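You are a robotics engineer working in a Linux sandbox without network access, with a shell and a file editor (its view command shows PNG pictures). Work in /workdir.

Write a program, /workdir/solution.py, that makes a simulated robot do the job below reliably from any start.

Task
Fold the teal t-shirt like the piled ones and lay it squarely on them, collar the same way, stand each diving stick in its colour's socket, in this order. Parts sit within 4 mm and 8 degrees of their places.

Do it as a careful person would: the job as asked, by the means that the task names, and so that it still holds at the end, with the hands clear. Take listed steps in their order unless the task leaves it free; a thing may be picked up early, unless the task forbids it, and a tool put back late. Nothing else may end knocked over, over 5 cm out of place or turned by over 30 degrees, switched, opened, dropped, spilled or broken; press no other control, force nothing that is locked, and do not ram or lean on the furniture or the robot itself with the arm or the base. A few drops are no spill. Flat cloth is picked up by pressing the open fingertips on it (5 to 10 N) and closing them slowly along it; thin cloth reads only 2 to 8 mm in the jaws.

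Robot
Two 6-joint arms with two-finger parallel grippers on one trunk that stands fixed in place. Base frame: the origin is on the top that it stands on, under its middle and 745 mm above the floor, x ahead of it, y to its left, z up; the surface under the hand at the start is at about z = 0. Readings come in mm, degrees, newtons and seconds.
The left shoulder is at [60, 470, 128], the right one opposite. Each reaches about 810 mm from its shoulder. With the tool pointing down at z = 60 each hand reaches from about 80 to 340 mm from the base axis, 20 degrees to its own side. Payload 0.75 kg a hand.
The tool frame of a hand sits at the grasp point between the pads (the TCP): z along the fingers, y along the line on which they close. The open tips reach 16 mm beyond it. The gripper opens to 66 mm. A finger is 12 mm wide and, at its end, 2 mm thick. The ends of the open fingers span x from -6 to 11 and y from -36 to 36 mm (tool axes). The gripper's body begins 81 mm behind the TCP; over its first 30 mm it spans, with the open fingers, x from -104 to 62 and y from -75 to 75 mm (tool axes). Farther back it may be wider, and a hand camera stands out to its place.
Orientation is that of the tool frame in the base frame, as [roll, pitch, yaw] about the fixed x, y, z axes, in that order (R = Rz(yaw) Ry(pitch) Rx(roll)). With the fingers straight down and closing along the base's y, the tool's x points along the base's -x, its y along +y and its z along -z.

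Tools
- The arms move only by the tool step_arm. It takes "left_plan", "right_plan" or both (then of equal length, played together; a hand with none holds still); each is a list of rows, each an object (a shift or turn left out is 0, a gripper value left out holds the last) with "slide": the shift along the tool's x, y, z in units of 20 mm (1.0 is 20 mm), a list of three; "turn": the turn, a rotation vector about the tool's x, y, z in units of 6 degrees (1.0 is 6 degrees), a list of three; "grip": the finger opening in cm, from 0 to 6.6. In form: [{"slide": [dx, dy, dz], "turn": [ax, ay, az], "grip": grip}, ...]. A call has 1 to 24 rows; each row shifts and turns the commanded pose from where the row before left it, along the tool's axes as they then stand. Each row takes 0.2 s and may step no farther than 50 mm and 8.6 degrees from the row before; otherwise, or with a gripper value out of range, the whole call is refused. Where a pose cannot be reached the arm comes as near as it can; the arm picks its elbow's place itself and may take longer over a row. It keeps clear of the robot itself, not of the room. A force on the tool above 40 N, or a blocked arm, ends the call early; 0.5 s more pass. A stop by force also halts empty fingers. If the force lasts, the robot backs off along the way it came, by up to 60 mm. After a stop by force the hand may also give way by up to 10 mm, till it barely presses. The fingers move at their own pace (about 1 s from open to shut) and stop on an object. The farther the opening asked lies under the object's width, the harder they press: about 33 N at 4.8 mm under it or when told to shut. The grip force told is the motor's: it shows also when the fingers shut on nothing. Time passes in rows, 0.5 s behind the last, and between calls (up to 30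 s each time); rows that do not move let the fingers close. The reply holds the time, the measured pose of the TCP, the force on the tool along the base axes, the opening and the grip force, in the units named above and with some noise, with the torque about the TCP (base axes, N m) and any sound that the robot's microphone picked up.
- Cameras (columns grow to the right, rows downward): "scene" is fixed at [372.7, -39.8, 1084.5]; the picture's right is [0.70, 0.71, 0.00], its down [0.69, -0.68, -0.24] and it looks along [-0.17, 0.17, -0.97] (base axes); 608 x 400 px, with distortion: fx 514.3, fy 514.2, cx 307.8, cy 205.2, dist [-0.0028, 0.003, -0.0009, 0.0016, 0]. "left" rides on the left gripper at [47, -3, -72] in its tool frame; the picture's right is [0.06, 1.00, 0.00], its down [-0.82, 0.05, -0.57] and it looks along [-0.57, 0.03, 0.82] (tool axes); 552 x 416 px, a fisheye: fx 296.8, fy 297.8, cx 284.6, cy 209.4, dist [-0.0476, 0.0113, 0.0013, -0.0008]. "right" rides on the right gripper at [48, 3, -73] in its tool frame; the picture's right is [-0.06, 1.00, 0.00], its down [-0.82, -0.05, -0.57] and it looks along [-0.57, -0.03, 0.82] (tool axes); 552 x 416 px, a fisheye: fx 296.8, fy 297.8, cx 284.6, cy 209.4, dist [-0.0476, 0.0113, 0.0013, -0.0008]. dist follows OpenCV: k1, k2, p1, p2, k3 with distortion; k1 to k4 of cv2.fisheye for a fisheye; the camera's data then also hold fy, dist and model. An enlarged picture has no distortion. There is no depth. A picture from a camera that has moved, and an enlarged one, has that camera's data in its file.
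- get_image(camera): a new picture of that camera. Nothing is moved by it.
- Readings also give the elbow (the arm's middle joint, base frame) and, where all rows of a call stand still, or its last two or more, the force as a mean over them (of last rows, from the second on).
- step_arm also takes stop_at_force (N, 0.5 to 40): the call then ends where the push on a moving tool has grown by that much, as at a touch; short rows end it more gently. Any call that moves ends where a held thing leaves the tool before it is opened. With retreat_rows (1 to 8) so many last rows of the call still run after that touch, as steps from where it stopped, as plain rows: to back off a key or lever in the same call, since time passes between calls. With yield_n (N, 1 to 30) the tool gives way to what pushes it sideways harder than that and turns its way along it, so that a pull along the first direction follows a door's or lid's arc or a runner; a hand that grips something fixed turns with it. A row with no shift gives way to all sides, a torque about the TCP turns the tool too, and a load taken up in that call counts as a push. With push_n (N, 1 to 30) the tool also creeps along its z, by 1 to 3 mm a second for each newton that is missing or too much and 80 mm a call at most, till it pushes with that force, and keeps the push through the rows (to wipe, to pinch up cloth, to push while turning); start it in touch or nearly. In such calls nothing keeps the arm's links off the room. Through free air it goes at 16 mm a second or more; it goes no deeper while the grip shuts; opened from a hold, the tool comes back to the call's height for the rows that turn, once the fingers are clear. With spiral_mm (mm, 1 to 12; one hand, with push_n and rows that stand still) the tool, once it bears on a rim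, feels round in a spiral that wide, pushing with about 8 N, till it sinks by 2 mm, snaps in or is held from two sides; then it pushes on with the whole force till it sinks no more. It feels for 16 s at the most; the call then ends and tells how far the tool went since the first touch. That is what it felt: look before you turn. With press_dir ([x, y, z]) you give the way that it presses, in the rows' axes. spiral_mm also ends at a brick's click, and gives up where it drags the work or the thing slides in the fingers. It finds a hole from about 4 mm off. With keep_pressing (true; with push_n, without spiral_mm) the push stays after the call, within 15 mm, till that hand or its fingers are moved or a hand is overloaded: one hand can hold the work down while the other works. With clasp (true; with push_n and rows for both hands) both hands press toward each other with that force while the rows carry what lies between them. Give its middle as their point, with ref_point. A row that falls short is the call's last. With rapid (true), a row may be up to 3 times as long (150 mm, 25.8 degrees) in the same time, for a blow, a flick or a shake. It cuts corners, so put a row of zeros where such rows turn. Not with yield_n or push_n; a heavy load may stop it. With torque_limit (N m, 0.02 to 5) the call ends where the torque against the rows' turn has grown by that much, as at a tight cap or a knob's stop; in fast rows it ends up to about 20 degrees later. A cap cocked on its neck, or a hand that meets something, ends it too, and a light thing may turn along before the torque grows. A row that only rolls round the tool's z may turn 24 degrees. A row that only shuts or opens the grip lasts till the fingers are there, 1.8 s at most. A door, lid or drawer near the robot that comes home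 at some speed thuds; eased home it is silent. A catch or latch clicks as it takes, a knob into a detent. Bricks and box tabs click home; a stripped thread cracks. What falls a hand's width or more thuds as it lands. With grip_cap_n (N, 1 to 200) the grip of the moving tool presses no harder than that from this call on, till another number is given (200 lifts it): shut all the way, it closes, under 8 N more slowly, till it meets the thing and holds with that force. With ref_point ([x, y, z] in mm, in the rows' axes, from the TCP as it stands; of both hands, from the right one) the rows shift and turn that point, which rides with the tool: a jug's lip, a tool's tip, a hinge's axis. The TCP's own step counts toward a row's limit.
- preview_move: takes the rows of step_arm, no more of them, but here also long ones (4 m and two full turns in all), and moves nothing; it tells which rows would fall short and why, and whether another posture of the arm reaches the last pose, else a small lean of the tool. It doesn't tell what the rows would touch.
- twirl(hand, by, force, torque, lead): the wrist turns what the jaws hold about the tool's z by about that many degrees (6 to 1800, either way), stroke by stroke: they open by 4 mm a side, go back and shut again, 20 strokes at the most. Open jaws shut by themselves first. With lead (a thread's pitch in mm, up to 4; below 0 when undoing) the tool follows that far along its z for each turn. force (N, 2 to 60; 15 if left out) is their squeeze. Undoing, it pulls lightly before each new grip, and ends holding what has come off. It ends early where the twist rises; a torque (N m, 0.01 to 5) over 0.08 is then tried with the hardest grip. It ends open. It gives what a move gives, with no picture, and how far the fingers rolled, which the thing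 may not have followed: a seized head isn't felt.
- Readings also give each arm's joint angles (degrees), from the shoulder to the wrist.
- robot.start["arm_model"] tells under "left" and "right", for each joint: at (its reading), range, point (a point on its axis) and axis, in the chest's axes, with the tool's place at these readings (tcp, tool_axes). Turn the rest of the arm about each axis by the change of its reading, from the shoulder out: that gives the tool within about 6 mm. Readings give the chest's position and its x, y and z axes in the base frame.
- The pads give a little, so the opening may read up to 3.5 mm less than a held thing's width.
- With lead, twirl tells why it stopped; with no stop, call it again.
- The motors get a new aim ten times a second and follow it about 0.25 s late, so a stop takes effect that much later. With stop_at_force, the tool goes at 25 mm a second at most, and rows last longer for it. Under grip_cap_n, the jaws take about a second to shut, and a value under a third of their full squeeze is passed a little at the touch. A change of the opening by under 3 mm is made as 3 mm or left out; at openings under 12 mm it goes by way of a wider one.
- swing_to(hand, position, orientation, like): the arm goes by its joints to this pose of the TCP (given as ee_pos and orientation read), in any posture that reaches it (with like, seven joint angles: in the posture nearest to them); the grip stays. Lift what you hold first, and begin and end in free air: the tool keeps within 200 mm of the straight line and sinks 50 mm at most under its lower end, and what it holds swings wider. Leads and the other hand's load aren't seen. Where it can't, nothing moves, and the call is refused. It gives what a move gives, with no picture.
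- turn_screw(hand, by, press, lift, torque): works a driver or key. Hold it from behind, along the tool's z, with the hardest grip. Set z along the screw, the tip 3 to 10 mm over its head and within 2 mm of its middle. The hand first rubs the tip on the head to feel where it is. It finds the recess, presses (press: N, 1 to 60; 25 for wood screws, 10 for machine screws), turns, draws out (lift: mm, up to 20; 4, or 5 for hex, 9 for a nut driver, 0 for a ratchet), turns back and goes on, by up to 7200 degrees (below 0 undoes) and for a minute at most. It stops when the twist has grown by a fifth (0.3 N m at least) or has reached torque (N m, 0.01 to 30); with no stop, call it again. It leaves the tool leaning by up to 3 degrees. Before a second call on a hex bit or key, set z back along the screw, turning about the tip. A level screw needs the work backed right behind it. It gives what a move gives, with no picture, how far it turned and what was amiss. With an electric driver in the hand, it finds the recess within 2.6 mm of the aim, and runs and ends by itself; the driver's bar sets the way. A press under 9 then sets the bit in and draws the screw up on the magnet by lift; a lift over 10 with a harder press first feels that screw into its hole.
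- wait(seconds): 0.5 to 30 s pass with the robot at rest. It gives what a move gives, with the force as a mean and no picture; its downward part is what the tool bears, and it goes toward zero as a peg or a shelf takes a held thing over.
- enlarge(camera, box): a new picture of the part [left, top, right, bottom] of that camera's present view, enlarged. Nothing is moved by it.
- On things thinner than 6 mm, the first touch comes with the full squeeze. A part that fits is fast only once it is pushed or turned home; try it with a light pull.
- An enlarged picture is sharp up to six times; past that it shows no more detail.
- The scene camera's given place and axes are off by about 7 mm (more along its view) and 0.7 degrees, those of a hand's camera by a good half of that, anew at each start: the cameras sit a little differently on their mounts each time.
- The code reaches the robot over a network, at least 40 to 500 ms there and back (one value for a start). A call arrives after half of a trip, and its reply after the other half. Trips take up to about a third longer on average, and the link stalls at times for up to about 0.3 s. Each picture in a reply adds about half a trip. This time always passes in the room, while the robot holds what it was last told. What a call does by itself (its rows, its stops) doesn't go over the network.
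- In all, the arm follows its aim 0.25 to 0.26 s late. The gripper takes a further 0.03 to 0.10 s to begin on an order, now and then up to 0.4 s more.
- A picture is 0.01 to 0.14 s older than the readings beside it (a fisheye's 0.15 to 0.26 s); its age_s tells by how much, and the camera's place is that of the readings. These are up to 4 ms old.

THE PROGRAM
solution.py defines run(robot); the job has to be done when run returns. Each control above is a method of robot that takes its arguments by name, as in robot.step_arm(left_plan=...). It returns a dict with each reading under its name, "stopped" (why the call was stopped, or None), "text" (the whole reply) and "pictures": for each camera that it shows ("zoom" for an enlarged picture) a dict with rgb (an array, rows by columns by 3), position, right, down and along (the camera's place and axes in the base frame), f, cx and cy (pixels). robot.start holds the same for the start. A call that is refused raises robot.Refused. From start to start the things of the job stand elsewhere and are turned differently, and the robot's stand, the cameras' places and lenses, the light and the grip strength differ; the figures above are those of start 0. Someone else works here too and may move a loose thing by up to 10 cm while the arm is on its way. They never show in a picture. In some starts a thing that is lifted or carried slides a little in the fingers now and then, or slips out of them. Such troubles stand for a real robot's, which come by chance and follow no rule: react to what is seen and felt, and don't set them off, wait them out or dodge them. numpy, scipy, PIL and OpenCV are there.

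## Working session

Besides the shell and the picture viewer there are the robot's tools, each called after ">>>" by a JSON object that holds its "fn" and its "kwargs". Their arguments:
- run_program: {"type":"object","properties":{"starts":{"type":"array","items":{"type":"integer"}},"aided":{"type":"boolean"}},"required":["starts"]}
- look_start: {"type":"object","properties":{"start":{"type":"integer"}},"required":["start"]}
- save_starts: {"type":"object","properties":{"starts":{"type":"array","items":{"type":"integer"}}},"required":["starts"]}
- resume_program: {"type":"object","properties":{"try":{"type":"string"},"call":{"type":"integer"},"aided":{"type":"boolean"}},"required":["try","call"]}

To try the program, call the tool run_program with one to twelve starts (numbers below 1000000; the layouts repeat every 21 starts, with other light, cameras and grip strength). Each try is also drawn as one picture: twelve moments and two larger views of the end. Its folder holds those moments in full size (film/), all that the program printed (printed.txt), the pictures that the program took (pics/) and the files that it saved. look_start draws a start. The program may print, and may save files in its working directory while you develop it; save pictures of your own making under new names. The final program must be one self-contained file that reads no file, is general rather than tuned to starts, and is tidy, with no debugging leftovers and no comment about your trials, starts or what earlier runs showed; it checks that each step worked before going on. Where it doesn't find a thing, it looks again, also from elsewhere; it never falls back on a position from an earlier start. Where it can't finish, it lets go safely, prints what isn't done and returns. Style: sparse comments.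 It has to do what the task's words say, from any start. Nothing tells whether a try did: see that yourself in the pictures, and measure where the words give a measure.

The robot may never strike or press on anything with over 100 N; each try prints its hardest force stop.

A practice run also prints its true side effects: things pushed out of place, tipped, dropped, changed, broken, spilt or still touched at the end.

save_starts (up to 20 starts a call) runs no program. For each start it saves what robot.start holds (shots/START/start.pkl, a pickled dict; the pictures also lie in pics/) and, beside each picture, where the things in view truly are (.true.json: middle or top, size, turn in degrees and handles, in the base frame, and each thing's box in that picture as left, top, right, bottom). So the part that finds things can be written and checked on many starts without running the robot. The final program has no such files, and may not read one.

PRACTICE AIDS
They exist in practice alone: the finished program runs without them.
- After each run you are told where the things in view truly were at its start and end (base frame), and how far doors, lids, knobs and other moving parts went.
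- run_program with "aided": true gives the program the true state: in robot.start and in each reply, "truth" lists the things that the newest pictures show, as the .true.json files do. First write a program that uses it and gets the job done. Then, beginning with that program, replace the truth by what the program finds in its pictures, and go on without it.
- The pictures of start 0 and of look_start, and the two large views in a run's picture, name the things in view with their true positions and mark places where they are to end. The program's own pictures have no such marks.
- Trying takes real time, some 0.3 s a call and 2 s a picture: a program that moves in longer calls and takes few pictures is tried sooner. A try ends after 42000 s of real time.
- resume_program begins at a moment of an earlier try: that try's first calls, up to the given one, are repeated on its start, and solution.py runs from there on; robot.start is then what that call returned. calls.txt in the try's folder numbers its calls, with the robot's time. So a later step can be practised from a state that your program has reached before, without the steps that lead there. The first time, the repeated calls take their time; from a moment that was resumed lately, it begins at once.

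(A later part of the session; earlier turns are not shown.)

```bash
cd /workdir/dev; wc -l src/*; cat src/a_core.py
```

```text
  482 src/a_core.py
  131 src/b_marks.py
  225 src/c_sight.py
  182 src/d_cloth.py
  389 src/e_shirt.py
  336 src/f_sticks.py
   40 src/z_main.py
 1785 total
"""Fold the teal t-shirt onto the pile, then stand the diving sticks in their sockets.

Lengths are in mm, angles in degrees, places in the robot's base frame.
"""
import itertools

import cv2
import numpy as np
from scipy.ndimage import map_coordinates
from scipy.optimize import least_squares
from scipy.spatial.distance import cdist
from scipy.spatial.transform import Rotation
import os, pickle, time  #D


class Trouble(Exception):
    """A step that could not be carried out."""


# ---------------------------------------------------------------- geometry

def vec(*v):
    return np.array(v[0] if len(v) == 1 else v, float)


UP = vec(0, 0, 1)
TOOL = vec([[0, 0, 1], [0, 1, 0], [-1, 0, 0]])
TIP = 16.0
norm = np.linalg.norm


def unit(v):
    return vec(v) / (norm(v) + 1e-12)


def at(p, z):
    return vec(p[0], p[1], z)


def heading(v):
    return np.degrees(np.arctan2(v[1], v[0]))


def bearing(angle):
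    return vec(np.cos(np.radians(angle)), np.sin(np.radians(angle)))


def left_of(v):
    return vec(-v[1], v[0])


def wrap(angle, period=360):
    return (angle + period / 2) % period - period / 2


def spin(axis, angle):
    c, s = np.cos(np.radians(angle)), np.sin(np.radians(angle))
    if axis == "x":
        return np.array([[1, 0, 0], [0, c, -s], [0, s, c]])
    if axis == "y":
        return np.array([[c, 0, s], [0, 1, 0], [-s, 0, c]])
    return np.array([[c, -s, 0], [s, c, 0], [0, 0, 1]])


def turned(rotvec):
    return cv2.Rodrigues(np.radians(rotvec))[0]


def turn_between(a, b):
    """Rotation vector from frame a to frame b, in the axes of a."""
    return np.degrees(cv2.Rodrigues(a.T @ b)[0].ravel())


def aim(azimuth, dip, roll=0.0):
    """Tool frame pointing to an azimuth and below level; at roll 0 the camera is underneath."""
    return spin("z", azimuth) @ spin("y", dip) @ spin("x", roll) @ TOOL


def blend(a, b, t):
    return a[0] + (b[0] - a[0]) * t, a[1] @ turned(turn_between(a[1], b[1]) * t)


def along_path(poses, t):
    i = min(int(t * (len(poses) - 1)), len(poses) - 2)
    return blend(poses[i], poses[i + 1], t * (len(poses) - 1) - i)


def by_tips(tips, frame):
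    return vec(tips) - frame[:, 2] * TIP, frame


def tips_of(pose):
    return pose[0] + pose[1][:, 2] * TIP


class Frame:
    """A place and a direction on the table; s runs along the direction and w to its left."""

    def __init__(self, origin, angle):
        self.origin, self.angle = vec(origin[:2]), float(angle)
        self.axes = vec(bearing(angle), bearing(angle + 90))

    def place(self, s, w):
        return self.origin + vec(s, w) @ self.axes

    def places(self, points):
        return self.origin + vec(points) @ self.axes

    def local(self, points):
        return (vec(points)[..., :2] - self.origin) @ self.axes.T


# ---------------------------------------------------------------- arms

def clearance(pose, points, opening):
    """Least distance of the points from the gripper's body and fingers."""
    x, y, z = ((points - pose[0]) @ pose[1]).T
    y, back = np.abs(y), np.clip(-z + TIP, 0, 97) / 97
    body = np.maximum.reduce([-104 - x, x - 62, y - 75, z + 81, -260 - z])
    camera = np.maximum.reduce([np.abs(x - 47) - 18, y - 20, np.abs(z + 76) - 16])
    fingers = np.maximum.reduce([np.abs(x - 2) - 9 - 16 * back, y - opening / 2 - 3 - 40 * back,
                                 opening / 2 - 8 - y, z - TIP, -81 - z])
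    return min(body.min(), camera.min(), fingers.min() + 8)


HULL = vec([(x, y, z) for z in (-81, -125) for x in (-104, -50, 5, 62) for y in (-75, -38, 0, 38, 75)
            if x in (-104, 62) or abs(y) == 75]
           + [(x * i + 2, y * j, z) for x, y, z in ((10, 32, -20), (15, 50, -55), (50, 50, -200))
              for i in (1, -1) for j in (1, -1)] + [(65, 20, -64), (65, -20, -64)])


def hull_of(places, frames):
    return places[..., None, :] + HULL @ np.swapaxes(frames, -1, -2)


class Arm:
    """Kinematics of one arm. `error` holds its joint offsets and its camera's mounting error."""

    UPPER, FORE, HAND, BEND = 305.9, 300.0, 199.7, 11.3
    LOW = vec(-172, -101, 6, -172, -101, -172)
    HIGH = vec(172, 67, 174, 172, 122, 172)
    LEEWAY = sorted(itertools.product(range(-60, 61, 4), range(-80, 81, 10)), key=lambda o: abs(o[0]) + abs(o[1]))

    def __init__(self, name, start):
        self.name = name
        self.shoulder = vec(start["chest position"]) + start["arm_model"][name]["point"][1]
        self.mirror = np.diag([1.0, -1.0 if name == "left" else 1.0, 1.0])
        self.error = np.zeros(12)

    def forward(self, q):
        base, lean = spin("z", q[0]), np.radians(q[1] + self.BEND)
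        fore = base @ spin("y", q[1] + q[2] - 90)
        frame = fore @ spin("x", q[3]) @ spin("y", q[4]) @ spin("x", q[5]) @ TOOL
        p = base @ vec(np.sin(lean), 0, np.cos(lean)) * self.UPPER
        p += fore[:, 0] * self.FORE + frame[:, 2] * self.HAND
        return self.shoulder + self.mirror @ p, self.mirror @ frame @ self.mirror

    def solve(self, places, frames):
        """Joint angles of stacked poses with the wrist bent either way, and which of these are in range."""
        frames = self.mirror @ frames @ self.mirror
        x, y, z = ((places - self.shoulder) @ self.mirror - frames[..., 2] * self.HAND).T
        r, waist = np.hypot(x, y), np.arctan2(y, x)
        d = np.hypot(r, z)
        lean = np.arctan2(r, z) - np.arccos(np.clip(
            (self.UPPER ** 2 + d * d - self.FORE ** 2) / (2 * self.UPPER * d), -1, 1))
        rise = np.arctan2(z - self.UPPER * np.cos(lean), r - self.UPPER * np.sin(lean))
        cw, sw, cr, sr = np.cos(waist), np.sin(waist), np.cos(rise), np.sin(rise)
        fore = vec([[cw * cr, sw * cr, sr], [-sw, cw, 0 * r], [-cw * sr, -sw * sr, cr]]).transpose(2, 0, 1)
        m = (fore @ frames @ TOOL.T).transpose(1, 2, 0)
        lean -= np.radians(self.BEND)
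        q = np.degrees([[waist, lean, np.pi / 2 - lean - rise, np.arctan2(s * m[1, 0], -s * m[2, 0]),
                         s * np.arccos(np.clip(m[0, 0], -1, 1)), np.arctan2(s * m[0, 1], s * m[0, 2])]
                        for s in (1, -1)]).transpose(0, 2, 1)
        return q, ((q >= self.LOW) & (q <= self.HIGH)).all(2) & (110 < d) & (d < self.UPPER + self.FORE - 9) & (r > 60)

    def inverse(self, pose, near=np.zeros(6)):
        q, ok = self.solve(pose[0][None], pose[1][None])
        return min(q[ok], key=lambda q: np.abs(q - near)[3:] @ [2, 1, 1], default=None)

    def shifted(self, pose, q, offsets):
        """A pose that rides on the tool at joint angles q, once these are changed by offsets."""
        (p0, f0), (p1, f1) = self.forward(q), self.forward(q + offsets)
        return p1 + f1 @ f0.T @ (pose[0] - p0), f1 @ f0.T @ pose[1]

    def toward(self, p):
        return heading(vec(p[:2]) - self.shoulder[:2])

    def distance(self, p):
        return norm(vec(p[:2]) - self.shoulder[:2])

    def comfortable(self, places, frames):
        """Joint angles of stacked poses, and which of them leave some room at every joint."""
        q, ok = self.solve(places, frames)
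        plain = np.abs(q[..., 3]).argmin(0), np.arange(len(places))
        q, ok = q[plain], ok[plain]
        _, _, elbow, roll, bend, twist = np.abs(q).T
        return q, ok & (elbow < 166) & (bend < 118) & (twist < 160) & ((bend > 18) | (roll < 8))

    def room(self, places, frames):
        """How far the hand and the forearm keep from the mast, and the hand from the arm's own foot."""
        hull = hull_of(places, frames)
        mast = norm(hull[..., :2], axis=-1) - np.where(hull[..., 2] < 130, 48, 22)
        foot = norm(hull[..., :2] - self.shoulder[:2], axis=-1) - np.where(hull[..., 2] < 200, 62, 0)
        tips, body = ((places + frames[..., 2] * z - at(self.shoulder, 0))[..., None, :] for z in (TIP, -100))
        spare = np.minimum(norm(body[..., :2], axis=-1) - 170 - np.minimum(norm((tips - body)[..., :2], axis=-1) / 2, 27),
                           norm(tips[..., :2], axis=-1) - 145)
        low = 8 + 2 * spare + 3 * np.maximum(body[..., 2] - 155, 0)
        wrist = (places - frames[..., 2] * self.HAND - self.shoulder)[..., None, :2]
        forearm = norm(self.shoulder[:2] + wrist * np.linspace(0.6, 1, 11)[:, None], axis=-1) - 60
        return np.concatenate([mast, foot, low, forearm], -1).min(-1)

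    def easy(self, pose, room=40):
        return self.comfortable(pose[0][None], pose[1][None])[1][0] and self.room(*pose) > room

    def reaches(self, pose):
        out = at(bearing(self.toward(pose[0])), 0)
        return self.inverse((pose[0] - out * 10, pose[1])) is not None and self.room(pose[0] + out * 10, pose[1]) > 0

    def nearest(self, pose, near):
        """The pose itself or, out of reach, one that leans and shifts as little as it must; and its joints."""
        out = at(bearing(self.toward(pose[0])), 0)
        for lean, shift in self.LEEWAY:
            option = pose[0] + out * shift, turned(np.cross(UP, out) * lean) @ pose[1]
            q = self.inverse(option, near)
            if q is not None:
                return option, q
        raise Trouble(f"the {self.name} hand cannot reach {pose[0].round()}")

    def route(self, q, start, end):
        """Poses from start to end: straight where the joints and the mast allow it, else in a bow or by the joints."""
        steps = np.linspace(0, 1, int(4 + norm(end[0] - start[0]) / 20 + norm(turn_between(start[1], end[1])) / 5))[1:]
        places, frames = (vec(part) for part in zip(*(blend(start, end, t) for t in steps)))
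        needed = min(30, self.room(*start) - 4, self.room(*end) - 4)
        for bow in (0, 50, 100, 150):
            bowed = places + np.outer(np.sin(steps * np.pi), (bow, 0, 0))
            if self.room(bowed, frames).min() < needed:
                continue
            now = q
            for i, (options, ok) in enumerate(zip(*(np.swapaxes(a, 0, 1) for a in self.solve(bowed, frames)))):
                step = min(options[ok], key=lambda o: np.abs(o - now).max(), default=None)
                if step is not None and (np.abs(step - now).max() < 30 or max(abs(now[4]), abs(step[4])) < 12):
                    now = step
                elif i > 1:
                    break
            else:
                return list(zip(bowed, frames)), now
        goal = self.nearest(end, q)[1]
        return [self.forward(q + (goal - q) * t) for t in np.linspace(0, 1, 31)[1:]], goal


# ---------------------------------------------------------------- pictures

WOOD = vec(155, 125, 90)
COLOURS = {  # hue range, least saturation
    "pink": (315, 352, 0.33), "red": (354, 373, 0.55), "yellow": (38, 62, 0.60),
    "green": (85, 145, 0.33), "blue": (215, 245, 0.35), "purple": (255, 300, 0.35),
    "teal": (160, 208, 0.27),
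}
FINGER = vec([3, 30, 19], [12, 30, 19], [12, 38, 19], [18, 80, -45], [-20, 85, -81], [-20, 33, -65], [-8, 30, 0])


class Grid:
    """A top view's raster: rows run along x, columns along y."""

    def __init__(self, low, high, step):
        self.low, self.step = vec(low[:2]), step
        self.xy = np.stack(np.meshgrid(np.arange(low[0], high[0], step), np.arange(low[1], high[1], step),
                                       indexing="ij"), -1)
        self.shape = self.xy.shape[:2]

    def places(self, pixels):
        return self.low + vec(pixels).reshape(-1, 2)[:, ::-1] * self.step

    def pixels(self, places):
        return (((vec(places)[..., :2] - self.low) / self.step)[..., ::-1]).round().astype(np.int32)

    def fill(self, polygon):
        return cv2.fillPoly(np.zeros(self.shape, np.uint8), [self.pixels(polygon)], 1) > 0

    def disc(self, diameter):
        return cv2.getStructuringElement(cv2.MORPH_ELLIPSE, (int(diameter / self.step) | 1,) * 2)

    def outlines(self, mask):
        found = cv2.findContours(mask.astype(np.uint8), cv2.RETR_EXTERNAL, cv2.CHAIN_APPROX_NONE)[0]
        return [self.places(c) for c in sorted(found, key=cv2.contourArea, reverse=True)]


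class View:
    """A hand camera's picture, with the fingers masked out."""

    def __init__(self, picture, arm, q, tool, opening=66):
        self.picture, self.arm, self.q = picture, arm, q
        self.given = vec(picture["position"]), np.column_stack([picture[k] for k in ("right", "down", "along")])
        self.clear = np.zeros(picture["rgb"].shape[:2], np.uint8)
        cv2.circle(self.clear, (round(picture["cx"]), round(picture["cy"])), round(picture["f"]), 1, -1)
        self.clear[[0, -1]] = self.clear[:, [0, -1]] = 0
        edge = np.vstack([np.linspace(a, b, 8) for a, b in zip(FINGER, np.roll(FINGER, -1, 0))])
        edge[:, 1] -= (66 - opening) / 2
        for side in (1, -1):
            outline = self.pixels(tool[0] + (edge * [1, side, 1]) @ tool[1].T, self.given)
            cv2.fillPoly(self.clear, [outline.round().astype(np.int32)], 0)
        self.rgb = picture["rgb"].astype(np.float32)

    def pose(self, error=None):
        error = self.arm.error if error is None else error
        p, frame = self.arm.shifted(self.given, self.q, error[:6])
        return p + frame @ error[6:9], frame @ turned(error[9:])

    def pixels(self, points, pose=None):
        p, frame = pose or self.pose()
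        x, y, z = ((vec(points).reshape(-1, 3) - p) @ frame).T
        r = np.hypot(x, y) + 1e-9
        angle = np.minimum(np.arctan2(r, z), 1.7)
        scale = angle * np.polyval([*self.picture["dist"][3::-1], 1], angle ** 2) / r
        return np.column_stack([x * scale * self.picture["f"] + self.picture["cx"],
                                y * scale * self.picture["fy"] + self.picture["cy"]])

    def sample(self, points):
        """The colours seen at a raster of places, and which of them are in sight."""
        uv = self.pixels(points).astype(np.float32).reshape(*points.shape[:2], 2)
        return (cv2.remap(self.rgb, uv, None, cv2.INTER_LINEAR),
                cv2.remap(self.clear, uv, None, cv2.INTER_NEAREST) > 0)

    def top(self, grid, z):
        return self.sample(np.dstack([grid.xy, np.full(grid.shape, z)]))

    def balance(self, gain):
        """White-balance on the table's wood, or with the given gain where little of it shows."""
        rgb, seen = self.top(Grid((120, -700), (500, 600), 10), 0)
        hue, saturation, value = cv2.cvtColor(rgb, cv2.COLOR_RGB2HSV).transpose(2, 0, 1)
        wood = seen & (np.abs(hue - 32) < 12) & (np.abs(saturation - 0.42) < 0.2) & (value > 20) & (value < 250)
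        if wood.sum() > 300:
            gain = WOOD / np.median(rgb[wood], 0)
        self.rgb = (self.rgb * gain).astype(np.float32)
        return gain


def coloured(rgb, name, strictness=1.0):
    hue, saturation, value = cv2.cvtColor(rgb, cv2.COLOR_RGB2HSV).transpose(2, 0, 1)
    low, high, least = COLOURS[name]
    return ((hue - low) % 360 < high - low) & (saturation > least * strictness) & (value > 22)


def tidy(mask, grid, specks, gaps):
    mask = cv2.morphologyEx(mask.astype(np.uint8), cv2.MORPH_OPEN, grid.disc(specks))
    return cv2.morphologyEx(mask, cv2.MORPH_CLOSE, grid.disc(gaps)) > 0


def measure(outline):
    """Middle, long direction, length, width and area of an outline's convex hull."""
    hull = cv2.convexHull(outline.astype(np.float32))
    m = cv2.moments(hull)
    if m["m00"] < 1:
        return outline[0], vec(1, 0), 0.0, 0.0, 0.0
    along = bearing(heading((m["mu20"] - m["mu02"], 2 * m["mu11"])) / 2)
    return (vec(m["m10"], m["m01"]) / m["m00"], along, np.ptp(outline @ along),
            np.ptp(outline @ left_of(along)), m["m00"])


# ---------------------------------------------------------------- robot

class Rig:
    """Moves the hands and takes pictures. Poses are true ones, corrected by the arms' calibration."""

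    def __init__(self, robot):
        self.robot, self.last = robot, robot.start
        self.arms = {name: Arm(name, robot.start) for name in ("left", "right")}
        self.gain = {name: np.ones(3) for name in self.arms}
        self.calls, self.t0, self.truth = 0, time.time(), {t['name']: t for t in robot.start.get('truth', [])}  #D

    def log(self, *a):  #D
        with open('log.txt', 'a') as f:  #D
            print(f'[{self.calls} t={self.last["t"]} r={time.time() - self.t0:.0f}]', *[np.round(x, 1).tolist() if isinstance(x, (np.ndarray, float)) else x for x in a], file=f)  #D

    def state(self, tag, hands=('left', 'right')):  #D
        self.log(tag, *[f"{h[0]}:{tips_of(self.pose(h)).round().astype(int).tolist()} F{self.force(h).round().astype(int).tolist()} w{self.width(h)} g{self.last[h + '_grasp_force']}" for h in hands], (self.last['stopped'] or '')[:200])  #D

    def joints(self, hand):
        return np.delete(vec(self.last[hand + "_joint angles"]), 2)

    def read_pose(self, hand):
        roll, pitch, yaw = self.last[hand + "_orientation"]
        return vec(self.last[hand + "_ee_pos"]), spin("z", yaw) @ spin("y", pitch) @ spin("x", roll)

    def pose(self, hand):
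        arm = self.arms[hand]
        return arm.shifted(self.read_pose(hand), self.joints(hand), arm.error[:6])

    def tips(self, hand):
        return tips_of(self.pose(hand))

    def width(self, hand):
        return self.last[hand + "_width"]

    def force(self, hand):
        return vec(self.last[hand + "_contact_force"])

    def step(self, plans, **options):
        """Play rows; tells whether they ran to their end."""
        for i in range(0, len(next(iter(plans.values()))), 24):
            self.last = self.robot.step_arm(**{h + "_plan": rows[i:i + 24] for h, rows in plans.items()}, **options)
            self.calls += 1  #D
            self.truth.update({t['name']: t for t in self.last.get('truth', [])})  #D
            if self.last["stopped"]:
                self.state('STOP', plans)  #D
                return False
        return True

    def move(self, left=None, right=None, stride=47, rest=0, **options):
        """Take each hand through its waypoints (place, frame[, opening]); both keep in step."""
        ways = {h: w if isinstance(w, list) else [w] for h, w in (("left", left), ("right", right)) if w is not None}
        if not ways:
            return True
        for hand in ways:
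            self.unlock(hand)
        start, tracks, openings, share = {h: self.read_pose(h) for h in ways}, {}, {}, np.linspace(0, 1, 25)[1:]
        for hand, points in ways.items():
            arm, q, track = self.arms[hand], self.joints(hand), [start[hand]]
            for point in points:
                end, goal = arm.nearest(point[:2], q)
                if norm(end[0] - point[0]) + norm(turn_between(end[1], point[1])) > 5: self.log('   nudged', hand, point[0], end[0], norm(turn_between(end[1], point[1])))  #D
                path, q = arm.route(q, track[-1], arm.shifted(end, goal, -arm.error[:6]))
                track += [along_path(track[-1:] + path, t) for t in share]
            tracks[hand], openings[hand] = track, [point[2:] for point in points]
        cost = np.max([[max(norm(a[0] - b[0]) / stride, norm(turn_between(a[1], b[1])) / 8.0, 1e-5)
                        for a, b in zip(track, track[1:])] for track in tracks.values()], 0)
        spent = np.r_[0, np.cumsum(cost)]
        times = np.interp(np.linspace(0, spent[-1], int(spent[-1]) + 2)[1:], spent, np.linspace(0, 1, len(spent)))
        plans = {}
        for hand, track in tracks.items():
            poses = [start[hand]] + [along_path(track, t) for t in times]
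            plans[hand] = [row(a[1].T @ (b[0] - a[0]), turn_between(a[1], b[1]),
                               *openings[hand][int(t * len(openings[hand]) - 1e-6)])
                           for a, b, t in zip(poses, poses[1:], times)] + [row()] * rest
        return self.step(plans, **options)

    def unlock(self, hand):
        """An elbow that has snapped straight only comes free in a move by the joints."""
        arm, q = self.arms[hand], self.joints(hand)
        if q[2] < arm.BEND - 3:
            self.log('UNLOCK', hand, q)  #D
            q[1:3] = q[1] - 35, 55
            place, frame = arm.forward(q)
            self.last = self.robot.swing_to(hand=hand, position=place.tolist(), like=np.insert(q, 2, 0).tolist(),
                                            orientation=Rotation.from_matrix(frame).as_euler("xyz", True).tolist())

    def settle(self, tolerance, tries, **goals):
        """Make up for the joints' sag and friction."""
        for _ in range(tries):
            off = {h: goal[:2] for h, goal in goals.items() if norm(self.pose(h)[0] - goal[0]) > tolerance}
            if not off or not self.move(**off):
                break

    def grip(self, hands, opening, rows=3):
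        return self.step({h: [row(opening=opening)] * rows for h in hands})

    def look(self, hand):
        r = self.robot.get_image(camera=hand)  #D
        self.calls += 1  #D
        self.truth.update({t['name']: t for t in r.get('truth', [])})  #D
        picture = r["pictures"][hand]  #D
        picture = self.robot.get_image(camera=hand)["pictures"][hand]  #F
        view = View(picture, self.arms[hand], self.joints(hand), self.read_pose(hand), self.width(hand))
        self.gain[hand] = view.balance(self.gain[hand])
        pickle.dump((picture, hand, self.joints(hand), self.read_pose(hand), self.arms[hand].error, self.gain[hand], self.truth, self.width(hand)), open(f'v{self.calls:03d}.pkl', 'wb'))  #D
        return view


def row(slide=(0, 0, 0.02), turn=(0, 0, 0), opening=None):
    step = {"slide": [float(x) / 20 for x in slide], "turn": [float(x) / 6 for x in turn]}
    return step if opening is None else {**step, "grip": float(opening) / 10}


def viewing_pose(arm, target, distance, swing=0.0, slant=0.0, roll=0.0):
    """Tool pose that has the target in the part of the picture that the fingers leave free.

    The line of sight leans by slant from the vertical, away from the shoulder turned by swing.
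    """
    azimuth = arm.toward(target) + swing
    sight = aim(azimuth, 90 - slant, roll)
    frame = sight @ spin("y", 15)
    return vec(target) - sight[:, 2] * distance - frame @ vec(47, 0, -72), frame
```

```bash
cd /workdir/dev; cat src/d_cloth.py
```

```text
# ---------------------------------------------------------------- handling cloth

DIPS = (-10, 5, 20, 30, 38, 44, 50, 56, 62, 70, 80, 90, 100, 110, 125, 140, 155, 170)
LEANS = vec(list(itertools.product(range(-60, 61, 15), DIPS, range(-80, 81, 20))))
LEAN_FRAMES = vec([aim(twist, dip) @ spin("x", side) for twist, dip, side in LEANS])
TRAIL, COMB = 40.0, 35.0
V = dict(trail=40, comb=35, low=8, first=(70, 70), line=(72, 72), ahead=(0, 0), half=-1, over=42)  #D


class Upset(Trouble):
    """The cloth has slipped, or is not where it was seen."""


def off_pile(pile, points):
    s, w = np.moveaxis(pile.local(points), -1, 0)
    return np.maximum(np.abs(s - PILE_LENGTH / 2) - PILE_LENGTH / 2, np.abs(w) - PILE_WIDTH / 2)


class Hands:
    """Pinches cloth, carries it and lets it go. Places are those of the fingertips.

    A grip is a point of the cloth's edge and the direction along which the fingers are to close.
    """

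    def __init__(self, rig, pile, refuge, table_end):
        self.rig, self.pile, self.refuge, self.table_end = rig, pile, refuge, table_end

    def spot(self, shirt, edge, depth):
        """Where to pinch: that far inside the edge, or farther, so as not to straddle the pile's side or the table's."""
        for more in range(0, 60, 4):
            p = shirt.inset(edge, depth + more)
            if not -14 < off_pile(self.pile, p) < 22 and (p[0] < self.table_end - 14 or more > 24):
                break
        return at(p, PILE_TOP * (off_pile(self.pile, p) < 0))

    def attitudes(self, hand, path, azimuths, partner=None, last_axis=None):
        """Cost and tool frames of the smoothest clear way along a path that begins with a pinch."""
        arm, steps, total, before = self.rig.arms[hand], [], None, None
        for i, tips in enumerate(path):
            frames = spin("z", azimuths[i]) @ LEAN_FRAMES
            places = tips - frames[..., 2] * TIP
            q, ok = arm.comfortable(places, frames)
            hull = hull_of(places, frames)
            gaps = [arm.room(places, frames) - 8, (hull[..., 2] - PILE_TOP * (off_pile(self.pile, hull) < 12)).min(1)]
            if partner is not None:
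                gaps.append((((tips + partner[i]) / 2 - hull) @ unit(partner[i] - tips)).min(1) * 1.5 + 6)
            cost = ((((LEANS - (0, 90, 0)) / (25, 45, 40 if i else 1)) ** 2).sum(1) + 200 * ~ok
                    + 100 * (gaps[0] < 0) + 100 * (gaps[1] < 10) + (np.maximum(22 - vec(gaps), 0) ** 2).sum(0) / 30
                    + np.maximum(42 - q[:, 2], 0) ** 2 / 40)
            if last_axis is not None and i == len(path) - 1:
                cost += 25 * ((frames[..., 2] - last_axis) ** 2).sum(1)
            keep = np.argsort(cost)[:400]
            state = np.c_[q[keep, 3:] / 35, frames[keep].reshape(-1, 9) * 2]
            sums = total[:, None] + cdist(before, state, "sqeuclidean") if i else np.zeros((1, len(keep)))
            steps.append((frames[keep], sums.argmin(0)))
            total, before = sums.min(0) + cost[keep], state
        chosen, k = [], total.argmin()
        for frames, links in reversed(steps):
            chosen.insert(0, frames[k])
            k = links[k]
        return total.min(), chosen

    def gets_at(self, hand, place, closing):
        return min(self.attitudes(hand, [place + UP * 6], [closing + flip])[0] for flip in (90, -90)) < 100

    def transport(self, shirt, grips, legs, opening, depth, stride, turning=False):
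        """Pinch, follow each leg's waypoints (a place for each hand), and let go.

        Where the cloth is turned over, the fingers trail at the end and comb out the pinched edge.
        """
        TRAIL, COMB = V['trail'], V['comb']  #D
        path, ends = [vec([self.spot(shirt, edge, depth) + UP * 6 for edge, _ in grips.values()])], [1]
        for leg in legs:
            for point in vec(leg).reshape(len(leg), -1, 3):
                path += list(np.linspace(path[-1], point, int(norm(point - path[-1], axis=1).max() / 70) + 2)[1:])
            ends.append(len(path))
        path = vec(path)
        path[1:, :, 2] = np.maximum(path[1:, :, 2], (PILE_TOP + 14) * (off_pile(self.pile, path[1:]) < 25))
        line, onward = heading((path[:, 0] - path[:, -1]).T), at(unit((path[-1] - path[-3])[0, :2]), 0)
        last_axis = aim(heading(-onward), 90 - TRAIL)[:, 2] if turning else None
        poses = {}
        for k, (hand, (_, closing)) in enumerate(grips.items()):
            partner = path[:, 1 - k] if len(grips) > 1 else None
            cost, frames = min((self.attitudes(hand, path[:, k], closing + flip + line - line[0], partner, last_axis)
                                for flip in (90, -90)), key=lambda option: option[0])
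            poses[hand] = [by_tips(p, frame) for p, frame in zip(path[:, k], frames)]
            self.rig.log('  plan', hand, 'cost', cost, 'far', round(self.rig.arms[hand].distance(path[0, k])), 'dips', [round(np.degrees(np.arcsin(-f[2, 2]))) for f in frames], 'trail', round(np.degrees(np.arcsin(frames[-1][:, 2] @ -onward))))  #D
        self.pinch(shirt, grips, {h: poses[h][0][1] for h in grips}, opening, depth)
        for i, j in zip(ends, ends[1:]):
            self.carry({h: [(p + UP * 5 * (i == 1), f) for p, f in poses[h][i:j]] for h in grips},
                       stride=stride, rest=3 * (j < len(path)))
        self.rig.settle(6, 1, **{h: poses[h][-1] for h in grips})
        self.rig.log('   goal', *[path[-1, k] for k in range(len(grips))], 'off', *[self.rig.tips(h) - path[-1, k] for k, h in enumerate(grips)])  #D
        self.release(list(grips), opening * 0.75, onward * COMB * turning)

    def pinch(self, shirt, grips, frames, opening, depth):
        rig, seen = self.rig, {}

        def lowered(hand, cloth):
            frame = frames[hand]
            return by_tips(self.spot(cloth, grips[hand][0], depth) + UP * (2 + 9 * abs(frame[2, 0])), frame)

        if not all(rig.arms[hand].reaches(lowered(hand, shirt)) for hand in grips):
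            raise Upset("the cloth lies out of reach")
        for hand in sorted(grips, reverse=True):
            p, frame = lowered(hand, shirt)
            rig.move(**{hand: (p - frame[:, 2] * 40 + UP * 45, frame, opening)}, rest=1)
            seen[hand] = revised(shirt, rig.look(hand), shirt.height)
            rig.log('  hover', hand, 'edge off', seen[hand].depth(grips[hand][0]), 'shift', (lowered(hand, seen[hand])[0] - p)[:2])  #D
            if abs(seen[hand].depth(grips[hand][0])) > 26:
                self.withdraw(list(seen))
                raise Upset("the shirt has been moved")
        empty = list(grips)
        for _ in range(3):
            poses = {hand: lowered(hand, seen[hand]) for hand in empty}
            rig.move(**{h: [(p + UP * 25, frame, opening), (p, frame)] for h, (p, frame) in poses.items()})
            if any(norm(rig.pose(h)[0] - p) > 35 for h, (p, _) in poses.items()):
                rig.state('astray', poses)  #D
                break
            for hand, (p, _) in poses.items():
                rig.log('   want', hand, tips_of(poses[hand]), 'at', rig.tips(hand))  #D
                self.close_on(hand, p, opening)
            empty = [hand for hand in empty if not self.holds(hand)]
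            if not empty:
                return
            depth, opening = depth + 7, min(opening + 14, 60)
            rig.grip(empty, opening, 1)
            rig.move(**{hand: (rig.pose(hand)[0] + UP * 30, frames[hand]) for hand in empty})
        self.release(list(grips), opening)
        raise Upset("the fingers did not take the cloth")

    def close_on(self, hand, goal, opening):
        """Press the open fingertips on the cloth and close them along it."""
        rig = self.rig
        here, frame = rig.pose(hand)
        off = at(goal - here, 0)
        rows = [row(frame.T @ off * min(1, 15 / (norm(off) + 1e-9)))] + [row()] * (4 + int(abs(here[2] - goal[2]) / 6))
        rows += [row(((-1) ** i, 0, 0), opening=opening * i / 4) for i in (3, 2, 1, 0)]
        done = rig.step({hand: rows}, push_n=6, press_dir=(frame.T @ -UP).tolist())
        rig.state('shut', [hand])  #D
        if not done or rig.last[hand + "_grasp_force"] < 3:
            rig.grip([hand], 0, 1)
            rig.state('shut again', [hand])  #D

    def holds(self, hand):
        return 0.9 < self.rig.width(hand) < 20

    def carry(self, poses, **options):
        done = self.rig.move(**poses, **options)
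        self.rig.state('carried', poses)  #D
        if not done or not all(self.holds(hand) for hand in poses):
            self.put_down(list(poses))
            raise Upset("the shirt slipped out of the fingers")

    def put_down(self, hands):
        """Lay what still hangs from a hand on the free part of the table, with the held corner drawn out."""
        rig, holding = self.rig, [hand for hand in hands if self.holds(hand)][-1:]
        self.release([hand for hand in hands if hand not in holding], 40)
        for hand in holding:
            height, toward = rig.tips(hand)[2], rig.arms[hand].toward(self.refuge)
            if height > 150:
                rig.move(**{h: park(rig, h) for h in hands if h != hand})
                rig.move(**{hand: [by_tips(at(self.refuge + bearing(toward) * ahead, z), aim(toward, dip))
                                   for ahead, z, dip in ((60, height + 60, 25), (20, 160, 40), (-110, 60, 55))]})
            self.release([hand], 40)

    def release(self, hands, opening, onward=0):
        if hands:
            self.rig.grip(hands, opening, 1)
            self.withdraw(hands, onward)

    def withdraw(self, hands, onward=0):
        away = {}
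        for hand in hands:
            p, frame = self.rig.pose(hand)
            if self.rig.arms[hand].room(p + onward, frame) > 0:
                p = p + onward
            back = p - frame[:, 2] * 25 + UP * 25
            away[hand] = [(p, frame), (back, frame), (at(back - frame[:, 2] * 30, max(back[2] + 40, 160)), frame, 66)]
        self.rig.move(**away, stride=32)
```

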